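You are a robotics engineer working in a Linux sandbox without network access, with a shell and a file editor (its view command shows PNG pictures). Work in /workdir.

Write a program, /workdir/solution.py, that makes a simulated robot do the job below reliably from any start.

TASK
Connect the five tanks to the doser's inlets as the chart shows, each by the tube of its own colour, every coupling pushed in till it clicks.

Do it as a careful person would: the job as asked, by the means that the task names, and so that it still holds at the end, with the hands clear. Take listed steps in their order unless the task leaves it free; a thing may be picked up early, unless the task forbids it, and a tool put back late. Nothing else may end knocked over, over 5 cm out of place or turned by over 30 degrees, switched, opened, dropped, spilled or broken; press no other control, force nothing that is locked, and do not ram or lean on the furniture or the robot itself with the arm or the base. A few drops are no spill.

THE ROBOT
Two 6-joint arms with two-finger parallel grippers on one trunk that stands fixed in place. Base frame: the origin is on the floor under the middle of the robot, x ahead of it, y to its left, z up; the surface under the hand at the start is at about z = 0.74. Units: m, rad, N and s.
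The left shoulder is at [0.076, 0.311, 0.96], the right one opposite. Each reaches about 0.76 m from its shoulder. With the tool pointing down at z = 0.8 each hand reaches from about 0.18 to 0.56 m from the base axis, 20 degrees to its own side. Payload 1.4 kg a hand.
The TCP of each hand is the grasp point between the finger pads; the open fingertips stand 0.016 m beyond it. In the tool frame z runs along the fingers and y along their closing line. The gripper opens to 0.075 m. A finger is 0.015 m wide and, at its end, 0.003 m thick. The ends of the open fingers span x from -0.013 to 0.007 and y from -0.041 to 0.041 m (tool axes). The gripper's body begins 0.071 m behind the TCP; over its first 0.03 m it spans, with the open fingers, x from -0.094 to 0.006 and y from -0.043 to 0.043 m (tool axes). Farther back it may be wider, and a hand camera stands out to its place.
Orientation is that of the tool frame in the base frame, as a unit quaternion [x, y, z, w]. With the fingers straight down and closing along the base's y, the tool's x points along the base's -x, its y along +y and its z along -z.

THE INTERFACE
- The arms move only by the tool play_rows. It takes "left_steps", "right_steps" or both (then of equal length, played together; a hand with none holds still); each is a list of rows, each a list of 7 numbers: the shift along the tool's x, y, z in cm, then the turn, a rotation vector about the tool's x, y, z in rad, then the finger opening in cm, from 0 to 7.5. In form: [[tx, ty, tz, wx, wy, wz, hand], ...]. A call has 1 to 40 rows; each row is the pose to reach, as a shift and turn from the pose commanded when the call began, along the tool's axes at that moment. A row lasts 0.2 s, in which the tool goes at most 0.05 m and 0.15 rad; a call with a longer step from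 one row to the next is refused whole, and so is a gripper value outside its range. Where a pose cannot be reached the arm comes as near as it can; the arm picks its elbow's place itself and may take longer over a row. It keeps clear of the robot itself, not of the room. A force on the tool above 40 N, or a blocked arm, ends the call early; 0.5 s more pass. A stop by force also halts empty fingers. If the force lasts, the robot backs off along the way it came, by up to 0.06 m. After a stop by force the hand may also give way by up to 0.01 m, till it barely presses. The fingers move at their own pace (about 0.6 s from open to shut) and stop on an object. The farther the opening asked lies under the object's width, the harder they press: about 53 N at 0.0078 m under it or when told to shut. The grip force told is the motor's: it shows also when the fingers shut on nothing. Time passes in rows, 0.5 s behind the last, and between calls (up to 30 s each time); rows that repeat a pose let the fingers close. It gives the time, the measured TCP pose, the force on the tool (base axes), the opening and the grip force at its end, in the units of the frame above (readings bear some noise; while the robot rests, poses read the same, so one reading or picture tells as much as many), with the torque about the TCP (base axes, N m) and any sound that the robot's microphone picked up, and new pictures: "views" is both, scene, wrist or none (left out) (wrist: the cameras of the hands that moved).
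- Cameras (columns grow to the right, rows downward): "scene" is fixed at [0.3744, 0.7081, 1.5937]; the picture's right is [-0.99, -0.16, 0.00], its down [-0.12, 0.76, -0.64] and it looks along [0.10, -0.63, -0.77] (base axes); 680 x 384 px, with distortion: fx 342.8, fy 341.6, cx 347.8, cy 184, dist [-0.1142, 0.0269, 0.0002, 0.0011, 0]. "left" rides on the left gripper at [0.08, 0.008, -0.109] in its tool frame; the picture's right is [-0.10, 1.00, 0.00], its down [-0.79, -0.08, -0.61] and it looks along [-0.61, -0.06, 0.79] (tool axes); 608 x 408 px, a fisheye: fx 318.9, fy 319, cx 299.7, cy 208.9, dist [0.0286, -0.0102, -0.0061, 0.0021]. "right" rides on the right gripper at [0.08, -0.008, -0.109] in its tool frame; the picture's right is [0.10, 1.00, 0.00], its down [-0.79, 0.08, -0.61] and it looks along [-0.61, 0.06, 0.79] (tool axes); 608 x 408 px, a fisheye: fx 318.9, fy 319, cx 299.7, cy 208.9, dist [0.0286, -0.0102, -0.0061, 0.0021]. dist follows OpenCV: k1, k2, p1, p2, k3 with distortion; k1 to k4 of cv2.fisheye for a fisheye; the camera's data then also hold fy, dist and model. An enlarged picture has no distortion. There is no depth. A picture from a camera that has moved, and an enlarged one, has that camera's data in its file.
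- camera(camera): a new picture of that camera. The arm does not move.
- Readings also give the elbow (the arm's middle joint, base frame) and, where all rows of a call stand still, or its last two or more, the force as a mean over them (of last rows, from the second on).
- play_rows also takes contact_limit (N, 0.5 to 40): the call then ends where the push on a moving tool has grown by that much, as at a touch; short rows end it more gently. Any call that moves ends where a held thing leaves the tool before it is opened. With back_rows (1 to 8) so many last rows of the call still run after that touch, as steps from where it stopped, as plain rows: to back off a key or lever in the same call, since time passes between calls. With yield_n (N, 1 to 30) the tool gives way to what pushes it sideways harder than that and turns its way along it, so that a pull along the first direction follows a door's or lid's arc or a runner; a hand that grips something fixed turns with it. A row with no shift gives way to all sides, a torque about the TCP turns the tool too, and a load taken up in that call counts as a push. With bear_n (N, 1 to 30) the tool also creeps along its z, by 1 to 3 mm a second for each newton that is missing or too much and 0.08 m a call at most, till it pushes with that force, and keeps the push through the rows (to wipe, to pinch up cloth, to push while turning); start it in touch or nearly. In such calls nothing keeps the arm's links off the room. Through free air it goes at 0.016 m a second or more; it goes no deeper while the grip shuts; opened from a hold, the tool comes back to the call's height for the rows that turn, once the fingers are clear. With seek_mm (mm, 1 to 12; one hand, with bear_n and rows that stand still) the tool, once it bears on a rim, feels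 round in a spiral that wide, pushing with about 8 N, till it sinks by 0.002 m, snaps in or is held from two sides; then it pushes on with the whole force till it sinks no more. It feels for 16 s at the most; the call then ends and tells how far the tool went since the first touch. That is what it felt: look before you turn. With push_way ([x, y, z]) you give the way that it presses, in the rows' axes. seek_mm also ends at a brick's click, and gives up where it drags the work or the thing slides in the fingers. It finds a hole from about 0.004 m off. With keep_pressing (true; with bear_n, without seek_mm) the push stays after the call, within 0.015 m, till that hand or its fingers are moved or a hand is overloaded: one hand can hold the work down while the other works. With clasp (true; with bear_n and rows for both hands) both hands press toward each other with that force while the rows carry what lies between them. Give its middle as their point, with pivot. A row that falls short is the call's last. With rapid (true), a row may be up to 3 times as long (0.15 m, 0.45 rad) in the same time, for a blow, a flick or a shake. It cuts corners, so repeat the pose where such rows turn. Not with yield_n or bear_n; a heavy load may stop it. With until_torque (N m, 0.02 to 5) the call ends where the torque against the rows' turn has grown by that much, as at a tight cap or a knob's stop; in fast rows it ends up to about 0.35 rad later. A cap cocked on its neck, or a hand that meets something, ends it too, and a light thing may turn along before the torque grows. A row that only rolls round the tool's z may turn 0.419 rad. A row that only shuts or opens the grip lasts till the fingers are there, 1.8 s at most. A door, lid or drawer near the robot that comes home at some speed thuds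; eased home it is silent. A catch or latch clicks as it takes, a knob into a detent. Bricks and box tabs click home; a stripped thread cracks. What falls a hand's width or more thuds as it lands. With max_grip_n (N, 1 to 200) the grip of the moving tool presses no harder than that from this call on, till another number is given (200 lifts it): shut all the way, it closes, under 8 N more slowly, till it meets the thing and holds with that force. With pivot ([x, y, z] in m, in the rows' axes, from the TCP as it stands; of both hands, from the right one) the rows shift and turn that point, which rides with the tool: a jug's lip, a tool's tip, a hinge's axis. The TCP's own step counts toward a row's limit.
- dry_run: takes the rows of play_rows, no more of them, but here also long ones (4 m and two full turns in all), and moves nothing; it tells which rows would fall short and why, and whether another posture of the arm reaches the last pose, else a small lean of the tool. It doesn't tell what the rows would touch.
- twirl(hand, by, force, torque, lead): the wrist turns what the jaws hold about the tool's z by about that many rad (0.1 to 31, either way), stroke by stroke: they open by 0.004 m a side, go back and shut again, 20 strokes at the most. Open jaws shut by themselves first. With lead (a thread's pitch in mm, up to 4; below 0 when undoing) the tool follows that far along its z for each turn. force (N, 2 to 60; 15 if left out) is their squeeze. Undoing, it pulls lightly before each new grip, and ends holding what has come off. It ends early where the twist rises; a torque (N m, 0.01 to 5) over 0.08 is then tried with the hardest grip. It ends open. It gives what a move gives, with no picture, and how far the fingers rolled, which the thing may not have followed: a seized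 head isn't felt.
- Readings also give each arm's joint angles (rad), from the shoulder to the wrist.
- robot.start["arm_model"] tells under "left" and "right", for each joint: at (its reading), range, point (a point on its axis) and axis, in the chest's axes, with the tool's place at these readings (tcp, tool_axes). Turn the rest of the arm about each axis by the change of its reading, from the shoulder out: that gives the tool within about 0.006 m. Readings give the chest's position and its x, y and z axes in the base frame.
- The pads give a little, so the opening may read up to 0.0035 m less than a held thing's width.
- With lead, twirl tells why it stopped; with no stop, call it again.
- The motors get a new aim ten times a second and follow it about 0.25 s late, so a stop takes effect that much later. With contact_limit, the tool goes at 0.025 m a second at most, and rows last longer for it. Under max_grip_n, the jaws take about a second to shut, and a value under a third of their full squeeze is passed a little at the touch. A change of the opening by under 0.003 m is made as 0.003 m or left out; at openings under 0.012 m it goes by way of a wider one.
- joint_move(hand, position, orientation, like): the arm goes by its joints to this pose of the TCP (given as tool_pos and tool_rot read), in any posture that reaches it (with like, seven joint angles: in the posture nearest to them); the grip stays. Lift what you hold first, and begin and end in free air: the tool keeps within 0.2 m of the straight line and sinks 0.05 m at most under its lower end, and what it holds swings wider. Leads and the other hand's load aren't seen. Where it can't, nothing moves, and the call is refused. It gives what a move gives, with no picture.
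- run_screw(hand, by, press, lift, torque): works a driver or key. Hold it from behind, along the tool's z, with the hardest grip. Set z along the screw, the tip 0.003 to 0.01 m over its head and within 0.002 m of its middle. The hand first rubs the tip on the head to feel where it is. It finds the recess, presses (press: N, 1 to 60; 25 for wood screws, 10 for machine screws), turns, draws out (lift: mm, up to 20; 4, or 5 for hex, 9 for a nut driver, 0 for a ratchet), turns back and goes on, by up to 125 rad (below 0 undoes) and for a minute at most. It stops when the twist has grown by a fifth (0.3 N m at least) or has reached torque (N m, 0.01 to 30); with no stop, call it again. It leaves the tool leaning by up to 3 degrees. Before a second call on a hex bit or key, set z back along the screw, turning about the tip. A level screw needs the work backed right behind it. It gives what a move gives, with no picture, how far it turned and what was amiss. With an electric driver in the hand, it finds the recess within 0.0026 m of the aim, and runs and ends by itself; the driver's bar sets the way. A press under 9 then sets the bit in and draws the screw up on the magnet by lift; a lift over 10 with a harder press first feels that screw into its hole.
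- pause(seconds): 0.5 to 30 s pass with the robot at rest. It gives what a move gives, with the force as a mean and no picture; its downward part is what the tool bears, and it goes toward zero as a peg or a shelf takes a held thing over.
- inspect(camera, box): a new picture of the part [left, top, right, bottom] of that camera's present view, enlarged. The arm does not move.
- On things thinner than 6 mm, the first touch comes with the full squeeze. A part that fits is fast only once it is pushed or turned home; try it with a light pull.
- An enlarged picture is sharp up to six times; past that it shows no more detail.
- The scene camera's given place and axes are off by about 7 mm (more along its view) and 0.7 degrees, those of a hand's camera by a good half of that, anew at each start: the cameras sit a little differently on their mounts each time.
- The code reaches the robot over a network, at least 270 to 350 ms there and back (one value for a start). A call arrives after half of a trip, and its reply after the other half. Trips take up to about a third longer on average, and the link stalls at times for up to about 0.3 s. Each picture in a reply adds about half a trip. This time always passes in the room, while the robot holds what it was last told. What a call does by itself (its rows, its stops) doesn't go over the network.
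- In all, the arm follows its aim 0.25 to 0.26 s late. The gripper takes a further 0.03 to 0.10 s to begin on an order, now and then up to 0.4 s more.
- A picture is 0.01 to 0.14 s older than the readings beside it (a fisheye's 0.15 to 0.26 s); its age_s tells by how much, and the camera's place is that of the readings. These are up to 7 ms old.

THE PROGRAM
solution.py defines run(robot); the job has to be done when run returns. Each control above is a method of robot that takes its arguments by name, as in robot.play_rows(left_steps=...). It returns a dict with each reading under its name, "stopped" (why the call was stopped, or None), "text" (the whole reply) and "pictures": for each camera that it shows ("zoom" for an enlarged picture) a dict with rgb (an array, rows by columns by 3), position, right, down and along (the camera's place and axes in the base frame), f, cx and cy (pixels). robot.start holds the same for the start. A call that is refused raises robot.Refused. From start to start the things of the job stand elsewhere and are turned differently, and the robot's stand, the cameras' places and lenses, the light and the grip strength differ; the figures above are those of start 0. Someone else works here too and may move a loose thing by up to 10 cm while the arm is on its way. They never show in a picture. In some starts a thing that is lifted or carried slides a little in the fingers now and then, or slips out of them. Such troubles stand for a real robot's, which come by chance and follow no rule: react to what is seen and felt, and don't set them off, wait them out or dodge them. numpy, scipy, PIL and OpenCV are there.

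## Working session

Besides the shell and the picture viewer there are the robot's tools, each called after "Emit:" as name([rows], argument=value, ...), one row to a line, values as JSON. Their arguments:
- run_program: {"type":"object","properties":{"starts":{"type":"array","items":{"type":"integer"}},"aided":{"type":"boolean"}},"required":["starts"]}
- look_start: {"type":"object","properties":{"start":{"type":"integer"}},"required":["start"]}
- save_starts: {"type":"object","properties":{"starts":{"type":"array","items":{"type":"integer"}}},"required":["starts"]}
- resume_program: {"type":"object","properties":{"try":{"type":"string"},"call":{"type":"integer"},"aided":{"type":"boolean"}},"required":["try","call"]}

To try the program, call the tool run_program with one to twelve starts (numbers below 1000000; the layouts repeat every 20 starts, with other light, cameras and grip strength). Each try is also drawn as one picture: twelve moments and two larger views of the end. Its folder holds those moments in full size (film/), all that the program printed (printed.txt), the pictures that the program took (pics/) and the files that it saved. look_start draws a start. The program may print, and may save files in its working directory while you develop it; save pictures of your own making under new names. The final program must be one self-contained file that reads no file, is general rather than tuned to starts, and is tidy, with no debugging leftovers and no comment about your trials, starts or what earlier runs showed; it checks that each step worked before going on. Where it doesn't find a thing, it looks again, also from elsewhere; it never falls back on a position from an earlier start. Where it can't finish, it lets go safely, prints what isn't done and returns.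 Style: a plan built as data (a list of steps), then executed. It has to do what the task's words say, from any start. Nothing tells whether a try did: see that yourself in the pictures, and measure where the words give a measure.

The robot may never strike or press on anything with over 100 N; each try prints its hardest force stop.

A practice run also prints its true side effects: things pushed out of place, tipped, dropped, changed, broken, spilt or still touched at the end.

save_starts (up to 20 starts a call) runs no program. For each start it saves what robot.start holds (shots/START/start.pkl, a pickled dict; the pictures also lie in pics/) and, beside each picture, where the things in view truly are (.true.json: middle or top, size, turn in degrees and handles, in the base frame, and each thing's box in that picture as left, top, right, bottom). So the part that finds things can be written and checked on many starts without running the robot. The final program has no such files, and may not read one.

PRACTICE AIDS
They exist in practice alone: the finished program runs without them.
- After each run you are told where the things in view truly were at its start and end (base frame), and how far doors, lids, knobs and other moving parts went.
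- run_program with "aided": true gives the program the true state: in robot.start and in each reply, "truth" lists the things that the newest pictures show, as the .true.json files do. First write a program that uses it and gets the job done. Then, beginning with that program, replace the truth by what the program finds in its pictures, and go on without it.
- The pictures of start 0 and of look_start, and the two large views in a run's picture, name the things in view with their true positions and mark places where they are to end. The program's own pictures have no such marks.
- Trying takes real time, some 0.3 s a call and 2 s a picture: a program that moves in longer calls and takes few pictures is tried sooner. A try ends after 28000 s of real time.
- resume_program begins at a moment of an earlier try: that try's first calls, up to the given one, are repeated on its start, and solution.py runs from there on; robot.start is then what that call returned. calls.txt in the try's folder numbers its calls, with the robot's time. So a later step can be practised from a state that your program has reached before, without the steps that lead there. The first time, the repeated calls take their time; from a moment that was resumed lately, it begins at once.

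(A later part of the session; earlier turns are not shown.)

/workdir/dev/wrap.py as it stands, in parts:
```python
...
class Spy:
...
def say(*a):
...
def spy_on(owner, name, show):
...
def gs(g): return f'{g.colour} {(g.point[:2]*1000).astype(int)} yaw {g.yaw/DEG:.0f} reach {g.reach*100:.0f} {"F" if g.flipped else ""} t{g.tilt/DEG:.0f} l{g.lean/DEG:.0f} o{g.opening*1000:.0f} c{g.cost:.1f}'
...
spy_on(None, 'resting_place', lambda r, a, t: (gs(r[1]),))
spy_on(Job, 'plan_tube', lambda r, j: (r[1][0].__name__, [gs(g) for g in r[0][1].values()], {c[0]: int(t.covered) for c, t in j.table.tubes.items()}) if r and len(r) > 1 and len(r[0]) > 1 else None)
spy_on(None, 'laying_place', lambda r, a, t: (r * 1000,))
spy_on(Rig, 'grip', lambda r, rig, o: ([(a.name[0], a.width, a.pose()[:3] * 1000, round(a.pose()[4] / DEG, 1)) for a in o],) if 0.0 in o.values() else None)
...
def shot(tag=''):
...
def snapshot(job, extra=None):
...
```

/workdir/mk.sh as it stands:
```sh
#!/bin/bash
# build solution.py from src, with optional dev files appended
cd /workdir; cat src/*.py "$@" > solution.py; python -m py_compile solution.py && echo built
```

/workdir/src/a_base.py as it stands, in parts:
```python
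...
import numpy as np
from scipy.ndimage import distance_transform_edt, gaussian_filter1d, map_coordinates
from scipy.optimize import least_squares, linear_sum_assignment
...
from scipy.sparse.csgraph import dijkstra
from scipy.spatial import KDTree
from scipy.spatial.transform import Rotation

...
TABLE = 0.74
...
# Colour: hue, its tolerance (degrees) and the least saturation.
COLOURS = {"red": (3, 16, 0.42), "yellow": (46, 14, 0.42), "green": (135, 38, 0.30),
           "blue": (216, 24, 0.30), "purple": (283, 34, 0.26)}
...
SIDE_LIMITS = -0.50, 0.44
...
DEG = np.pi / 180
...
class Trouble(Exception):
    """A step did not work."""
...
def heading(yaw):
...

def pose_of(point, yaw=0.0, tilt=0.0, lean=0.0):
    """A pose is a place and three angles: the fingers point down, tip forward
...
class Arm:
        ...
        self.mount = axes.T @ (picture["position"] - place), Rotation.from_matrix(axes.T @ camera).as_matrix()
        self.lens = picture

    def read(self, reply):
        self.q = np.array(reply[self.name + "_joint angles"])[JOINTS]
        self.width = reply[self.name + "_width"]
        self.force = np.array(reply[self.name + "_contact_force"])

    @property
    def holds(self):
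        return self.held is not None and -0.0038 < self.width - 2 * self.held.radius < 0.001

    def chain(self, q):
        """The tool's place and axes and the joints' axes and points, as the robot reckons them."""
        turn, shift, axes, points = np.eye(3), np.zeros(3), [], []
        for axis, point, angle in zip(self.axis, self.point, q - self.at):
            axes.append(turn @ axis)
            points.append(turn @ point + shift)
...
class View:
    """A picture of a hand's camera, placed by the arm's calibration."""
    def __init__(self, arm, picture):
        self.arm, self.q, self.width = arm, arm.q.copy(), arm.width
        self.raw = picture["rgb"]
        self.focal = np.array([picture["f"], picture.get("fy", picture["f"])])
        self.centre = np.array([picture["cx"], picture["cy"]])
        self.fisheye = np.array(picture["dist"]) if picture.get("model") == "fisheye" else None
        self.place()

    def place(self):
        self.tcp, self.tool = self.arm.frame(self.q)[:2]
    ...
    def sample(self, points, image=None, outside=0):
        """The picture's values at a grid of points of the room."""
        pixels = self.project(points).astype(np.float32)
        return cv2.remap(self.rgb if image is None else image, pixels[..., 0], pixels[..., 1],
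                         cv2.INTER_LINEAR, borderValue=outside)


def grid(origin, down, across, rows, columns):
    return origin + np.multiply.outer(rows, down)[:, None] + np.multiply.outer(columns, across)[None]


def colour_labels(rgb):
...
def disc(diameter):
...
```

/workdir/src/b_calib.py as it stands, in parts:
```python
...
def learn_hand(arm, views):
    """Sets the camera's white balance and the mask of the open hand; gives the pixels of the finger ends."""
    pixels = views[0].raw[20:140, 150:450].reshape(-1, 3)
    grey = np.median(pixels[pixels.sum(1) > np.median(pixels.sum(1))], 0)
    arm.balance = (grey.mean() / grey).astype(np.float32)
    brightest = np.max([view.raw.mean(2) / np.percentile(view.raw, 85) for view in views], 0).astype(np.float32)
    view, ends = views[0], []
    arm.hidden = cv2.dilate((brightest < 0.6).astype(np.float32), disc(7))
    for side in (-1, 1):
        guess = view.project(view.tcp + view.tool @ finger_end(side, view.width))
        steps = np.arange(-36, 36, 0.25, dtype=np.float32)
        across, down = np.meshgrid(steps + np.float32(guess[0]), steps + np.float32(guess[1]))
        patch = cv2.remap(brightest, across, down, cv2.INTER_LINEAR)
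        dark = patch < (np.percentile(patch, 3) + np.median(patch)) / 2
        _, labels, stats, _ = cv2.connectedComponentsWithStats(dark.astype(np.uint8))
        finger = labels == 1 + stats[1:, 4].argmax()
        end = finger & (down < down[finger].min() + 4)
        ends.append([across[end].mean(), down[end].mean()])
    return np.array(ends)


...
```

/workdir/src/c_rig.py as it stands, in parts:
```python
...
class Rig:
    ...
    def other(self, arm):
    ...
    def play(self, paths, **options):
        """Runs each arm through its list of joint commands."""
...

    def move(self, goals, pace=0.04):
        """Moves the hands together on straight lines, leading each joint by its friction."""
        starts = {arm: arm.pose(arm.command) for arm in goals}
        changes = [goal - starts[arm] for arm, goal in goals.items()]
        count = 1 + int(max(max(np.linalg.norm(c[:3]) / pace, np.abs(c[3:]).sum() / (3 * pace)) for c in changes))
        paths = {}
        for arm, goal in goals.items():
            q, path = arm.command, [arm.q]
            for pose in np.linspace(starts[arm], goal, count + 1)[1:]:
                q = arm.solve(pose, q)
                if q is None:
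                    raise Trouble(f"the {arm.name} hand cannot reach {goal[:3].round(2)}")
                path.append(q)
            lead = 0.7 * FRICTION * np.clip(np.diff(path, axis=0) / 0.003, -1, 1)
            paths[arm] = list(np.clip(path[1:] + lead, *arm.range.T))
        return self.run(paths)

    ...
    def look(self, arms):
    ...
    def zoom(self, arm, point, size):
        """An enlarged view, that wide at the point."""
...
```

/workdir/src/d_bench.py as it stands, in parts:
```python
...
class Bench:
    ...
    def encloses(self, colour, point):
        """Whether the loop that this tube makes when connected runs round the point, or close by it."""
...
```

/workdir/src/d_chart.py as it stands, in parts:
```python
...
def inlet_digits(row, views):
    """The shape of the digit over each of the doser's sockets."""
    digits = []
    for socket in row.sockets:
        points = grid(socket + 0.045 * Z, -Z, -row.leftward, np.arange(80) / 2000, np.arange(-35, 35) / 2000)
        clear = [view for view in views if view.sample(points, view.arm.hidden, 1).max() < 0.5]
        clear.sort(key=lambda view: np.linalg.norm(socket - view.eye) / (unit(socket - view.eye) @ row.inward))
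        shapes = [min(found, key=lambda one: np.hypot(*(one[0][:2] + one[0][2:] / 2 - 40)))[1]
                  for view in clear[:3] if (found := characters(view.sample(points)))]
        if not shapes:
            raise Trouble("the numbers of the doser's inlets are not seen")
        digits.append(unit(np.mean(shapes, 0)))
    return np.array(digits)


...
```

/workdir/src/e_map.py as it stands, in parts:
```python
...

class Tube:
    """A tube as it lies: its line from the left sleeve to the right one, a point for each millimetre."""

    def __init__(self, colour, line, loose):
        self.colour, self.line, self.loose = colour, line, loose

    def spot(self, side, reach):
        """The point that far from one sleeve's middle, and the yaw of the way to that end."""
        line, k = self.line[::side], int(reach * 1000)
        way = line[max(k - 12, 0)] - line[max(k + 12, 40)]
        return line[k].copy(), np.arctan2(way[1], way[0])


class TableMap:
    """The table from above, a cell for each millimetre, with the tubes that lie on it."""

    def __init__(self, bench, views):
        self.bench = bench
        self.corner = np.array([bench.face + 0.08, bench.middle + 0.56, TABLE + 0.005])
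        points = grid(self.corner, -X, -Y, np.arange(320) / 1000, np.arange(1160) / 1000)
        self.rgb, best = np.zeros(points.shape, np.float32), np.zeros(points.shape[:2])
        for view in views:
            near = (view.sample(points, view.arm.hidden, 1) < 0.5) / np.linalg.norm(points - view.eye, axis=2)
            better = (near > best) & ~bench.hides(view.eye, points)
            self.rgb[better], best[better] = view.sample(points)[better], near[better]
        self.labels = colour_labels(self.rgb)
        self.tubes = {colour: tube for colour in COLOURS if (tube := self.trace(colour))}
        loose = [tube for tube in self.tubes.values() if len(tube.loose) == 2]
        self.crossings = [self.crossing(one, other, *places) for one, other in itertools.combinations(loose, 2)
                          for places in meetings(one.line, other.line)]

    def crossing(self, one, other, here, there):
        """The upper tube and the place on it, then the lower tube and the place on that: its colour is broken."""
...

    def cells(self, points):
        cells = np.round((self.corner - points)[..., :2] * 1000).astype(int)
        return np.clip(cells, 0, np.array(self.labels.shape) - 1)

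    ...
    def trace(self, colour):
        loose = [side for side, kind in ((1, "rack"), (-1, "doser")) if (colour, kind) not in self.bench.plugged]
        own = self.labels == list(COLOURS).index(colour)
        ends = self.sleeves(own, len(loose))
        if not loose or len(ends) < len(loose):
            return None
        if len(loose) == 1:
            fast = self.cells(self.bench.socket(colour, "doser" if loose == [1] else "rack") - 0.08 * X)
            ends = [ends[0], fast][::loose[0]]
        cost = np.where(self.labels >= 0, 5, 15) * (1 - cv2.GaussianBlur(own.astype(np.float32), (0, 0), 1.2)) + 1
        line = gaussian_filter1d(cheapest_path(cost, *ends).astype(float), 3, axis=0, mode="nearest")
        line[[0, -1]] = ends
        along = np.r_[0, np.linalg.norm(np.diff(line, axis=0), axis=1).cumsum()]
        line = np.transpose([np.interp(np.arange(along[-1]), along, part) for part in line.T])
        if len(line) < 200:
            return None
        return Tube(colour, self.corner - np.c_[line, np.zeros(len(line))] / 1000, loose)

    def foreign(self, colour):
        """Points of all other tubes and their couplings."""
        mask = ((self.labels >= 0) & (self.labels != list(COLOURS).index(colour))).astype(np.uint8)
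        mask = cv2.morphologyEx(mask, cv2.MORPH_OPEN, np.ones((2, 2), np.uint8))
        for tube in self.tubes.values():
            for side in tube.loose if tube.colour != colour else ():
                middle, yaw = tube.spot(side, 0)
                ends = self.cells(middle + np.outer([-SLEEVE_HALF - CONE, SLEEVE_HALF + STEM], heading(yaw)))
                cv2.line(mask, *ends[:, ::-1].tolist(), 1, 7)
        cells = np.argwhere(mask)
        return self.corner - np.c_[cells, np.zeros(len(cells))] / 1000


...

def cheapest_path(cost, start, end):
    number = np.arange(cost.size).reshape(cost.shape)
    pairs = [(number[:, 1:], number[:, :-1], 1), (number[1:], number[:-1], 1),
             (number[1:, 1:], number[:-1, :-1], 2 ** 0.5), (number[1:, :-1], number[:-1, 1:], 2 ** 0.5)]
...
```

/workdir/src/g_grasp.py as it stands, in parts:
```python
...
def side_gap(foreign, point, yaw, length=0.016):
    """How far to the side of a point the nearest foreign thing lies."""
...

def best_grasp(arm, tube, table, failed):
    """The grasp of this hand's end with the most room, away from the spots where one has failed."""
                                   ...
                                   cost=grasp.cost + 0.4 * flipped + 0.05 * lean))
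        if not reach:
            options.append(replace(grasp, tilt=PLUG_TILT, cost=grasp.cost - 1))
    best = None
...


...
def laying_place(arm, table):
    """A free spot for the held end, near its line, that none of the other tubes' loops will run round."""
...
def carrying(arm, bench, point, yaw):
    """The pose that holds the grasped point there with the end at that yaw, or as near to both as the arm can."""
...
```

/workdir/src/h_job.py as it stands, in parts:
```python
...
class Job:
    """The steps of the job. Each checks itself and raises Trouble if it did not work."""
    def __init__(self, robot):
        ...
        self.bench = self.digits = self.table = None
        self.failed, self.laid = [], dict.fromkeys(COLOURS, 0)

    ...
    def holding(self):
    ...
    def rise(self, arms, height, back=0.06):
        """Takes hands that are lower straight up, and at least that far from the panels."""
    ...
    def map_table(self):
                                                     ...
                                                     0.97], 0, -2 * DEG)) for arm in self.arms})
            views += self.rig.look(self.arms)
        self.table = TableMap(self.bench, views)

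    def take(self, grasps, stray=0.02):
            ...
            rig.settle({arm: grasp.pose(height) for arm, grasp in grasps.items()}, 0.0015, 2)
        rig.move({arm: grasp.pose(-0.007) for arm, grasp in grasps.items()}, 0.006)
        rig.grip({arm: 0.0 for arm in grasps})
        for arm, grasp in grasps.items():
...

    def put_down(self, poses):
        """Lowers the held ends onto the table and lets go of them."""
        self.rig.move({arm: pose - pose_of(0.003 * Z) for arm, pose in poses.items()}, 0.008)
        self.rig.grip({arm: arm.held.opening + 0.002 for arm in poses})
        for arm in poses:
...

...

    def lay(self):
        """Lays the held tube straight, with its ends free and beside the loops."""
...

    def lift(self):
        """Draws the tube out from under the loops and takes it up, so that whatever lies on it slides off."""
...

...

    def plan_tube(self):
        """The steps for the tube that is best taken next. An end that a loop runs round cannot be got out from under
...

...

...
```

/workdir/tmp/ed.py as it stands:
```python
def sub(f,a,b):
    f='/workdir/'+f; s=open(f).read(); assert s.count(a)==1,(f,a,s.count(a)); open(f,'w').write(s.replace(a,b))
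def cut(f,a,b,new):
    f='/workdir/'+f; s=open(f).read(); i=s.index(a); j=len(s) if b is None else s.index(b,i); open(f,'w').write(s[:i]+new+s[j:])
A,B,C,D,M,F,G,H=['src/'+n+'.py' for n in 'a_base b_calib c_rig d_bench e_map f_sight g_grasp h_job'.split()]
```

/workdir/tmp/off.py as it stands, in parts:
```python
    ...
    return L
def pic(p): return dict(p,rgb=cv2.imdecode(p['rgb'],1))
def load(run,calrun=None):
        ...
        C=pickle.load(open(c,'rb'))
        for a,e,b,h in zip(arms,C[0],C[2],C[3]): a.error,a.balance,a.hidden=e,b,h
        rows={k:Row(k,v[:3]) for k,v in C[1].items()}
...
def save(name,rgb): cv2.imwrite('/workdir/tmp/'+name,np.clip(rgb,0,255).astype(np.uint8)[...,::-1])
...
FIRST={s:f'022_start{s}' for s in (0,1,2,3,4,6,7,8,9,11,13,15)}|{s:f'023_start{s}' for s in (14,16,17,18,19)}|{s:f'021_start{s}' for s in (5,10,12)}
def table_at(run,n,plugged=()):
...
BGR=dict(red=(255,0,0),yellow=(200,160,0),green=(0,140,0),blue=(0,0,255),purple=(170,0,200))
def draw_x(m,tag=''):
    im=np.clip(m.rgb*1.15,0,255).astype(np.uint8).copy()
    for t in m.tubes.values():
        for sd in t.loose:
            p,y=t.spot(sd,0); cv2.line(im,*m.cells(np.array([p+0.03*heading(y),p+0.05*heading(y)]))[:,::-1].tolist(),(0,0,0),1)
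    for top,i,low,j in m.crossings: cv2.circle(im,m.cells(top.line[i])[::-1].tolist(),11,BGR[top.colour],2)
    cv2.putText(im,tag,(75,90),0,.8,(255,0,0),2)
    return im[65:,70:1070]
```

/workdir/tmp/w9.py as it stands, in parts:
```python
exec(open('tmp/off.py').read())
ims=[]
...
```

View /workdir/tmp/a.jpg

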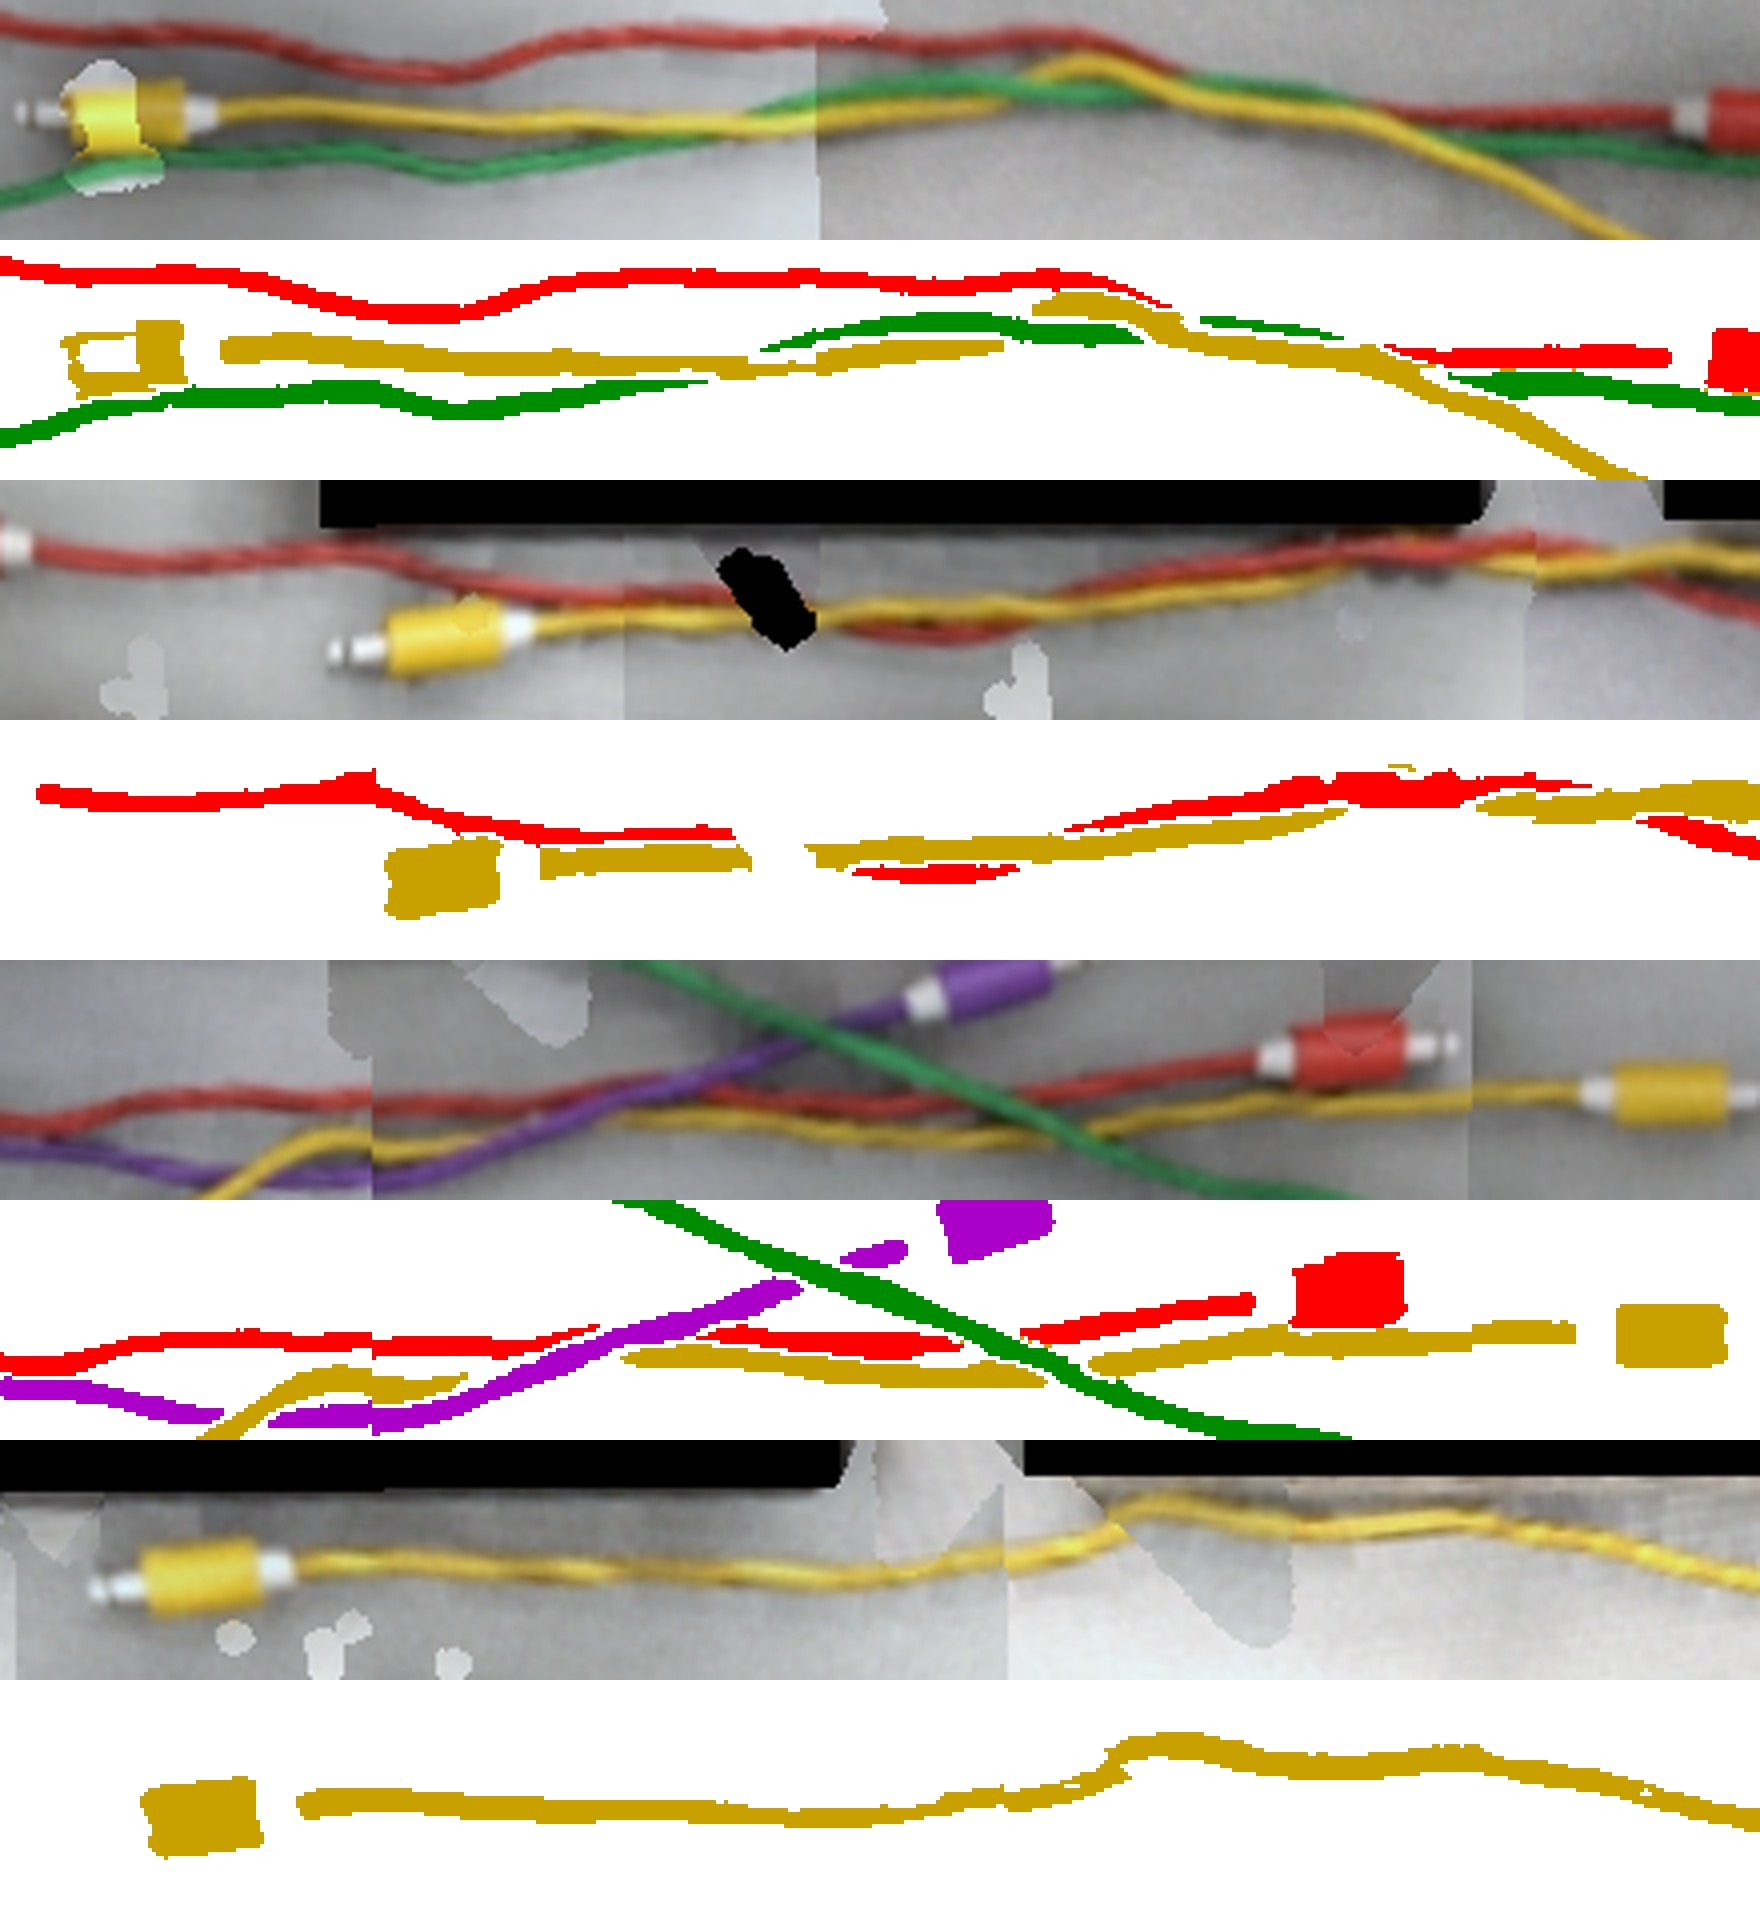

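```bash
cd /workdir && cat > tmp/p1.py <<'E'
exec(open('/workdir/tmp/ed.py').read())
sub(A,'"yellow": (46, 14, 0.42)','"yellow": (50, 17, 0.42)')
sub(B,'''    arm.hidden = cv2.dilate((brightest < 0.6).astype(np.float32), disc(7))
''','''    parts = cv2.connectedComponents((brightest < 0.6).astype(np.uint8))[1]
    arm.hidden = cv2.dilate((np.isin(parts, parts[-1]) & (parts > 0)).astype(np.float32), disc(7))
''')
cut(M,'class Tube:','    def spot','''class Tube:
    """A tube as it lies: its line from the left sleeve to the right one, a point for each millimetre."""

    def __init__(self, colour, line, loose, covers):
        self.colour, self.line, self.loose = colour, line, loose
        self.covers = covers  # each tube that lies on this one: its colour, and where it begins and ends to hide it

    def place(self, side, point):
        """How many millimetres from one sleeve's middle the line passes the point."""
        return np.linalg.norm(self.line[::side] - point, axis=1).argmin()

    def free(self, side):
        """How many millimetres of this end have nothing lying on them."""
        return min((self.place(side, point) for _, *points in self.covers for point in points), default=len(self.line))

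''')
cut(M,'''        loose = [tube for tube in self.tubes.values() if len(tube.loose) == 2]''','    def cells','''
    def points(self, cells):
        return self.corner - np.c_[cells, np.zeros(len(cells))] / 1000

''')
cut(M,'''        line = gaussian_filter1d(cheapest_path''','    def foreign','''        path = cheapest_path(cost, *ends)
        line = gaussian_filter1d(path.astype(float), 3, axis=0, mode="nearest")
        line[[0, -1]] = ends
        along = np.r_[0, np.linalg.norm(np.diff(line, axis=0), axis=1).cumsum()]
        line = np.transpose([np.interp(np.arange(along[-1]), along, part) for part in line.T])
        return Tube(colour, self.points(line), loose, self.covers(path[24:-24], own)) if len(line) > 200 else None

    def covers(self, path, own):
        """The other colours that show where a tube's own colour is broken."""
        found, labels = [], self.labels[tuple(path.T)]
        for first, last in np.flatnonzero(np.diff(np.r_[True, own[tuple(path.T)], True])).reshape(-1, 2):
            counts = np.bincount(labels[first:last] + 1, minlength=6)[1:]
            found += [(colour, *self.points(path[[first, last - 1]])) for colour, count in zip(COLOURS, counts) if count > 1]
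        return found

''')
cut(M,'''        cells = np.argwhere(mask)''','def cheapest_path','''        return self.points(np.argwhere(mask))


''')
sub(A,'from scipy.ndimage import distance_transform_edt, gaussian_filter1d','from scipy.ndimage import gaussian_filter1d')
sub(A,'from scipy.spatial import KDTree\n','')
sub(G,'def best_grasp(arm, tube, table, failed):','def best_grasp(arm, tube, table, failed, to_plug):')
sub(G,'        if not reach:\n','        if to_plug and not reach:\n')
open('/workdir/src/g_order.py','w').write('''

# --------------------------------------------------------------- the order

def knots(covers):
    """How many of the pairs (upper, lower) belong to tubes that lie, by way of others or not, on each other."""
    above = set(covers)
    for via in COLOURS:
        above |= {(top, bottom) for top, one in above for other, bottom in above if one == other == via}
    return sum((lower, upper) in above for upper, lower in covers)


def best_order(bench, ends, covers):
    """The order in which the tubes get least in each other's way, and its cost. A tube that lies on another would be
    carried off with it, and an end that a loop runs round is hard to get at, most of all near the panels."""
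    colours = list(ends)
    price = np.zeros((len(colours), len(colours)))
    for (i, first), (j, later) in itertools.permutations(enumerate(colours), 2):
        caught = [end for end in ends[later] if bench.encloses(first, end)]
        price[i, j] = (20 * covers.count((later, first)) + sum(4 if bench.face - end[0] < 0.08 else 1.5 for end in caught)
                       + 0.05 * (np.mean(ends[later], 0)[0] < np.mean(ends[first], 0)[0]))
    orders, (firsts, laters) = np.array(list(itertools.permutations(range(len(colours))))), np.triu_indices(len(colours), 1)
    costs = price[orders[:, firsts], orders[:, laters]].sum(1)
    return [colours[k] for k in orders[costs.argmin()]], costs.min() + 10 * knots(covers)


def crosses(start, end, tube):
    """Whether the straight way between two points leads from one side of a tube to its other side."""
    x, y = tube.line[tube.line[:, 1].argsort(), :2].T
    way = np.linspace(start, end, 60)
    way = way[(way[:, 1] > y[0] - 0.02) & (way[:, 1] < y[-1] + 0.02)]
    aside = way[:, 0] - np.interp(way[:, 1], y, x)
    return len(way) > 1 and aside[0] * aside[-1] < 0


def best_shift(arm, tube, table, ends):
    """The place to which this hand's end is best drawn or swung, its yaw there, and the cost of the order then."""
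    bench, line, foreign = table.bench, tube.line[::arm.side], table.foreign(tube.colour)
    free = np.clip(tube.free(arm.side) - 12, 20, 0.5 * len(line)).astype(int)
    others = [table.tubes[colour] for colour in ends if colour != tube.colour]
    kept = [(upper, colour) for colour in ends for upper, point, _ in table.tubes[colour].covers
            if upper in ends and (upper != tube.colour or tube.place(arm.side, point) > free)]
    options = [(np.inf, None, None)]
    for turn, pull in itertools.product(np.arange(-28, 29, 2) * DEG, range(0, 170, 15)):
        yaw = arm.side * 90 * DEG + turn
        point = line[free] + (free + pull) / 1000 * heading(yaw)
        if bench.holds(point) and not any(bench.encloses(colour, point) for colour in bench.connected):
            covers = kept + [(tube.colour, other.colour) for other in others if crosses(line[free], point, other)]
            cost = (best_order(bench, ends | {tube.colour: [point, line[-1 - pull]]}, covers)[1] + 0.2 * len(covers)
                    + 100 * max(0.024 - side_gap(foreign, point, yaw, 0.03), 0) + 4 * abs(point[0] - line[0, 0])
                    + 0.002 * pull + 0.3 * abs(turn) + 20 * max(point[0] + 0.07 - bench.face, 0))
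            options.append((cost, point, yaw))
    return min(options, key=lambda option: option[0])
''')
sub(D,'''    @property
    def connected(self):''','''    def holds(self, point):
        """Whether an end may be put down there."""
        return 0.04 < self.face - point[0] < 0.185 and SIDE_LIMITS[0] < point[1] < self.middle + SIDE_LIMITS[1]

    @property
    def connected(self):''')
E
python tmp/p1.py
python - <<'E'
exec(open('/workdir/tmp/ed.py').read())
cut('tmp/off.py','    for top,i,low,j in m.crossings','    cv2.putText(im,tag','''    for t in m.tubes.values():
        for c,p,q in t.covers: cv2.circle(im,m.cells((p+q)/2)[::-1].tolist(),11,BGR[c],2)
''')
sub('tmp/off.py',"a.error,a.balance,a.hidden=e,b,h","a.error,a.balance,a.hidden=e,b,clean(h)")
sub('tmp/off.py',"def pic(p)","""def clean(h):
    parts=cv2.connectedComponents(h.astype(np.uint8))[1]; return (np.isin(parts,parts[-1])&(parts>0)).astype(np.float32)
def pic(p)""")
E
cat > tmp/w10.py <<'E'
exec(open('tmp/off.py').read())
from multiprocessing import Pool
def one(s):
    m,arms=table_at(FIRST[s],21); b=m.bench; im=draw_x(m,str(s)); t0=time.time()
    ends={c:[t.spot(sd,0)[0] for sd in t.loose] for c,t in m.tubes.items()}
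    covers=[(u,c) for c in ends for u,_,_ in m.tubes[c].covers if u in ends]
    o,cost=best_order(b,ends,covers); cost+=0.2*len(covers)
    sh=sorted([(*best_shift(a,t,m,ends),a,t) for a in arms for t in m.tubes.values()],key=lambda x:x[0])
    c,p,yaw,a,t=sh[0]; im=np.ascontiguousarray(im)
    if c<cost-0.3: cv2.arrowedLine(im,*(m.cells(np.array([t.spot(a.side,0)[0],p]))[:,::-1]-[70,65]).tolist(),(255,255,0),2)
    return im,f"{s} {''.join(k[0] for k in o)} {cost:.1f} {' '.join(u[0]+l[0] for u,l in covers)} | "+' '.join(f'{t.colour[0]}{a.name[0].upper()}:{c:.1f}' for c,p,y,a,t in sh[:3])+f' {time.time()-t0:.0f}s'
R=Pool(8).map(one,range(20)); ims=[r[0] for r in R]
for r in R: print(r[1])
save('a.jpg',cv2.resize(np.hstack([np.vstack(ims[:10]),np.vstack(ims[10:])]),None,fx=.8,fy=.8,interpolation=cv2.INTER_AREA))
E
nproc; OMP_NUM_THREADS=1 OPENBLAS_NUM_THREADS=1 python tmp/w10.py
```

```text
2
0 pyrgb 7.6 yr pb | yL:3.9 bL:4.9 rL:6.4 8s
1 gypbr 57.3 pr yr gr py gy yp yp gp | yL:3.6 yR:55.0 bL:55.8 10s
2 byrgp 5.1 gp bp | gL:2.2 pR:2.4 yL:3.7 8s
3 yrbgp 66.8 yr yr yr ry gp | yL:45.3 yR:57.2 pL:62.8 7s
4 pgbyr 75.4 yr gr by rg gb pb | rL:5.2 bL:41.8 yL:45.3 11s
5 bpygr 1.6  | yL:0.3 gL:0.7 gR:1.6 8s
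6 prgyb 4.8 gy ry rg | rR:4.0 pL:4.9 pR:4.9 7s
7 yrbpg 45.0 yr gr rg | gL:1.0 rR:4.8 pL:45.0 8s
8 pgryb 10.8 pr py ry gy pg | yL:2.1 gR:7.2 bL:9.4 8s
9 bgpyr 17.1 yr gy py gp bp | pR:5.5 yL:7.7 bL:9.1 8s
10 prybg 3.5 ry | gL:0.9 bL:2.1 rR:3.4 8s
11 bpryg 0.7 ry bg pg | bL:0.6 gR:0.7 gL:0.7 8s
12 ygbpr 3.7 gb bp | bL:1.0 yL:2.5 gR:3.1 8s
13 pybgr 2.7 gr yr gr yr gr | gL:1.4 yL:1.8 rR:2.7 8s
14 gpbyr 97.0 br pr gy yg rg gp | rR:47.4 pR:50.7 yL:95.1 8s
15 ybprg 81.4 yr gy yg yg rg yg | yR:71.2 yL:71.9 pL:81.4 8s
16 prybg 0.2  | pL:0.3 bL:0.3 gR:0.3 3s
17 rpbyg 5.4 bg pg rp | gL:2.6 bR:3.8 pR:4.2 4s
18 rygpb 5.9 ry rg rg rp gp | gL:4.4 pR:4.5 yL:4.6 4s
19 pyrbg 0.5 yr | pR:0.5 bR:0.5 gR:0.5 3s
```

View /workdir/tmp/a.jpg

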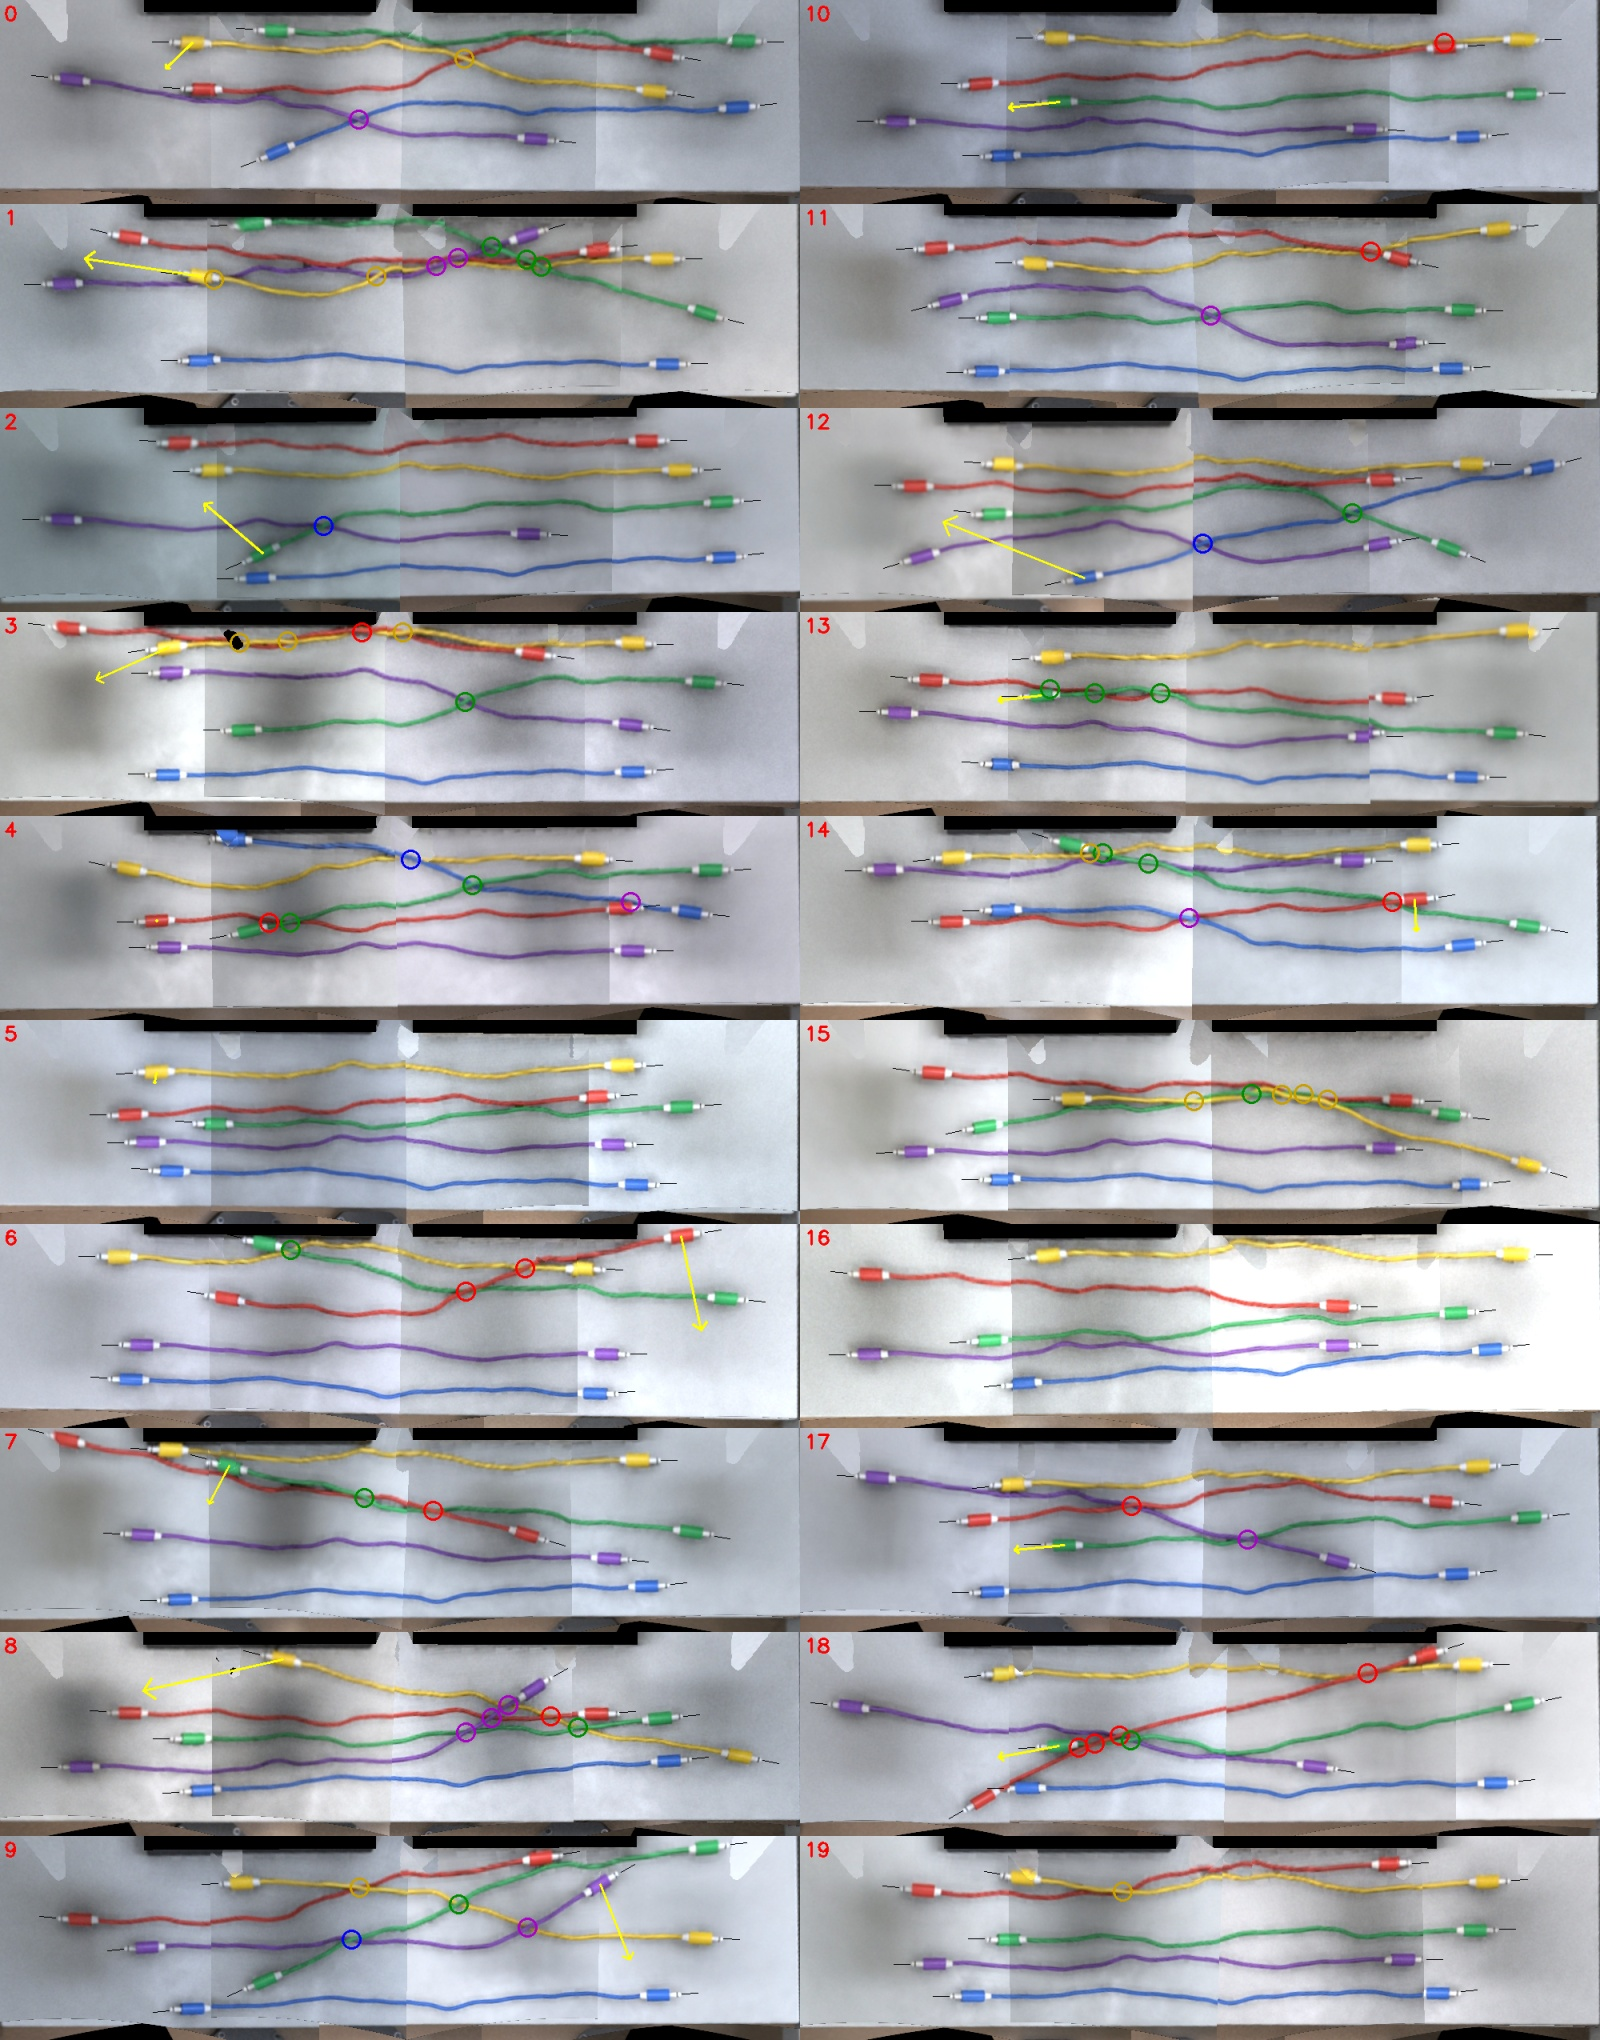

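```bash
cd /workdir && cat > tmp/p2.py <<'E'
exec(open('/workdir/tmp/ed.py').read())
sub(A,'''        self.place()

    def place(self):''','''        self.whole = self if self.fisheye is not None else View(arm, arm.lens)
        self.place()

    def place(self):''')
sub(A,'''        return cv2.remap(self.rgb if image is None else image, pixels[..., 0], pixels[..., 1],
                         cv2.INTER_LINEAR, borderValue=outside)
''','''        return cv2.remap(self.rgb if image is None else image, pixels[..., 0], pixels[..., 1],
                         cv2.INTER_LINEAR, borderValue=outside)

    def sees(self, points):
        """Which of a grid of points lie in the picture, and not behind the open fingers."""
        inside = self.sample(points, np.ones(self.raw.shape[:2], np.float32)) > 0.99
        return inside & (self.whole.sample(points, self.arm.hidden, 1) < 0.5)
''')
sub('src/d_chart.py','view.sample(points, view.arm.hidden, 1).max() < 0.5','view.sees(points).all()')
sub(M,'near = (view.sample(points, view.arm.hidden, 1) < 0.5) / np.linalg.norm(points - view.eye, axis=2)',
 'near = view.sees(points) * (1 + 0.3 * (view is not view.whole)) / np.linalg.norm(points - view.eye, axis=2)')
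sub(M,'''(tube := self.trace(colour))}
''','''(tube := self.trace(colour))}
        # Two colours can blend into a third, so a tube counts as lying on another only where it passes by.
        for tube in self.tubes.values():
            tube.covers = [(colour, *ends) for colour, *ends in tube.covers if colour not in self.tubes
                           or np.linalg.norm(self.tubes[colour].line[:, None] - ends, axis=2).min() < 0.008]
''')
sub(M,'path[24:-24]','path[32:-32]')
sub(C,'''    def move(self, goals, pace=0.04):
        """Moves the hands together on straight lines, leading each joint by its friction."""''','''    def move(self, goals, pace=0.04):
        return self.run(self.lines(goals, pace))

    def lower(self, poses, press):
        """Brings the hands down to poses at the table, and then each in turn up to that much farther, till it touches."""
        self.move({arm: pose + pose_of(0.005 * Z) for arm, pose in poses.items()}, 0.007)
        for arm, pose in poses.items():
            self.play(self.lines({arm: pose - pose_of(press * Z)}, 0.0025), contact_limit=12)

    def lines(self, goals, pace):
        """The commands that move the hands together on straight lines, leading each joint by its friction."""''')
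sub(C,'''            paths[arm] = list(np.clip(path[1:] + lead, *arm.range.T))
        return self.run(paths)''','''            paths[arm] = list(np.clip(path[1:] + lead, *arm.range.T))
        return paths''')
sub(H,'''self.failed, self.laid = [], dict.fromkeys(COLOURS, 0)''','''self.failed, self.shifted = [], []''')
sub(H,'''            views += self.rig.look(self.arms)
''','''            views += self.rig.look(self.arms)
            views += [self.rig.zoom(arm, np.array([self.bench.face - 0.11, arm.pose()[1], TABLE]), 0.29) for arm in self.arms]
''')
sub(H,"        rig.move({arm: grasp.pose(-0.007) for arm, grasp in grasps.items()}, 0.006)\n","        rig.lower({arm: grasp.pose() for arm, grasp in grasps.items()}, 0.007)\n")
sub(H,"        self.rig.move({arm: pose - pose_of(0.003 * Z) for arm, pose in poses.items()}, 0.008)\n","        self.rig.lower(poses, 0.003)\n")
cut(H,'    def lay(self):','    def lift(self):','''    def shift(self, arm, point, yaw, height):
        """Draws or swings the held end to another place, that high over the table."""
        start = arm.held.pose(height)
        goal = carrying(arm, self.bench, np.r_[(point - arm.held.reach * heading(yaw))[:2], arm.held.point[2]], yaw)
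        self.rig.move({arm: start}, 0.015)
        self.rig.move({arm: goal + pose_of(height * Z)}, 0.012)
        self.put_down({arm: goal})

    def lay(self):
        """Lays the held tube straight, with its ends free and beside the loops."""
        places = {arm: laying_place(arm, self.table) for arm in self.holding}
        poses = {arm: carrying(arm, self.bench, place, arm.side * 90 * DEG) for arm, place in places.items()}
        self.rise(self.holding, TABLE + 0.15, 0.0)
        for height in (0.15, 0.03):
            self.rig.move({arm: pose + pose_of(height * Z) for arm, pose in poses.items()}, 0.015)
        self.put_down(poses)

''')
cut(H,'    def plan_tube(self):',None,'''    def plan_shift(self, ends, cost):
        """The steps that untwist two tubes, or get an end out of the way of a loop, if that is worth it."""
        options = []
        for arm, colour in itertools.product(self.arms, ends):
            tube, count = self.table.tubes[colour], self.shifted.count((arm, colour))
            if len(tube.loose) == 2 and count < 3 and cost > 1:
                after, point, yaw = best_shift(arm, tube, self.table, ends)
                grasp = best_grasp(arm, tube, self.table, self.failed, False) if after < cost - 1 else None
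                if grasp and (after := after + 0.5 * grasp.cost + 2 * count) < cost - 1:
                    options.append((after, arm, grasp, point, yaw, np.clip(tube.free(arm.side) / 4000, 0.015, 0.05)))
        if not options:
            return None
        _, arm, grasp, *way = min(options, key=lambda option: option[0])
        self.shifted.append((arm, grasp.colour))
        return [("take", {arm: grasp}), ("shift", arm, *way)]

    def plan_connection(self, ends, covers):
        """The steps that connect the tube that is best taken next."""
        grasps = {colour: {arm: best_grasp(arm, tube, self.table, self.failed, True)
                           for arm in self.arms if arm.side in tube.loose} for colour, tube in self.table.tubes.items()}
        efforts = {colour: sum(0.5 * max(grasp.cost - 1.5, 0) if grasp else 1000 for grasp in pair.values())
                   for colour, pair in grasps.items()}
        chosen = grasps[best_order(self.bench, ends, covers, efforts)[0][0]]
        if not all(chosen.values()):
            raise Trouble("no tube can be taken")
        return [("take", chosen), ("lift",), *[("regrasp", arm) for arm, grasp in chosen.items() if not grasp.tilt],
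                ("present",), *[("plug", arm) for arm in chosen]]

    def choose(self):
        """The steps for the next tube."""
        tubes = self.table.tubes
        if len(self.bench.connected) == len(COLOURS):
            return []
        if not tubes:
            raise Trouble("no loose tube is seen")
        ends = {colour: [tube.spot(side, 0)[0] for side in tube.loose] for colour, tube in tubes.items()}
        covers = [(upper, colour) for colour, tube in tubes.items() for upper, _, _ in tube.covers if upper in tubes]
        steps = self.plan_shift(ends, best_order(self.bench, ends, covers)[1]) or self.plan_connection(ends, covers)
        return steps + [("map_table",), ("choose",)]
''')
O='src/g_order.py'
sub(O,'def best_order(bench, ends, covers):','def best_order(bench, ends, covers, efforts=None):')
sub(O,'''    costs = price[orders[:, firsts], orders[:, laters]].sum(1)
    return [colours[k] for k in orders[costs.argmin()]], costs.min() + 10 * knots(covers)''','''    costs = price[orders[:, firsts], orders[:, laters]].sum(1)
    if efforts:
        costs += np.array([efforts[colour] for colour in colours])[orders[:, 0]]
    return [colours[k] for k in orders[costs.argmin()]], costs.min() + 10 * knots(covers) + 0.1 * len(covers)''')
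sub(O,'covers)[1] + 0.2 * len(covers)','covers)[1]')
W='dev/wrap.py'
cut(W,"spy_on(Job, 'plan_tube'","spy_on(None, 'laying_place'","""spy_on(Job, 'plan_connection', lambda r, j, e, c: ([gs(g) for g in r[0][1].values()], ' '.join(u[0] + l[0] for u, l in c), ''.join(k[0] for k in best_order(j.bench, e, c)[0])))
spy_on(Job, 'plan_shift', lambda r, j, e, c: (round(c, 1), [gs(g) for g in r[0][1].values()], r[1][2][:2] * 1000, round(r[1][3] / DEG)) if r else (round(c, 1),))
""")
E
python tmp/p2.py; cat > dev/e17.py <<'E'
def run(robot):
    global SPY
    SPY = Spy(robot); job = Job(SPY); bad=0; story=[]
    plan=[("find_sockets",),("read_chart",),("map_table",),("choose",)]
    while plan:
        name,*args=plan.pop(0)
        try:
            say("==",name)
            plan[:0]=getattr(job,name)(*args) or []
            if name=='map_table': snapshot(job)
            elif name!='choose' and job.table: shot(name)
            if name=='shift': story.append('s'+job.shifted[-1][1][0])
            if name=='plug': story.append('P')
            if name=='lift': story.append(job.holding[0].held.colour[0])
        except Trouble as e:
            say('END',e); story.append(f'[{SPY.n} {name}: {str(e)[:60]}]'); shot('end'); bad+=1
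            if job.holding or bad>3 or not job.table: break
            plan=[("map_table",),("choose",)]
    print(len(job.bench.connected),*story)
E
./mk.sh dev/wrap.py dev/e17.py
```

```text
built
```

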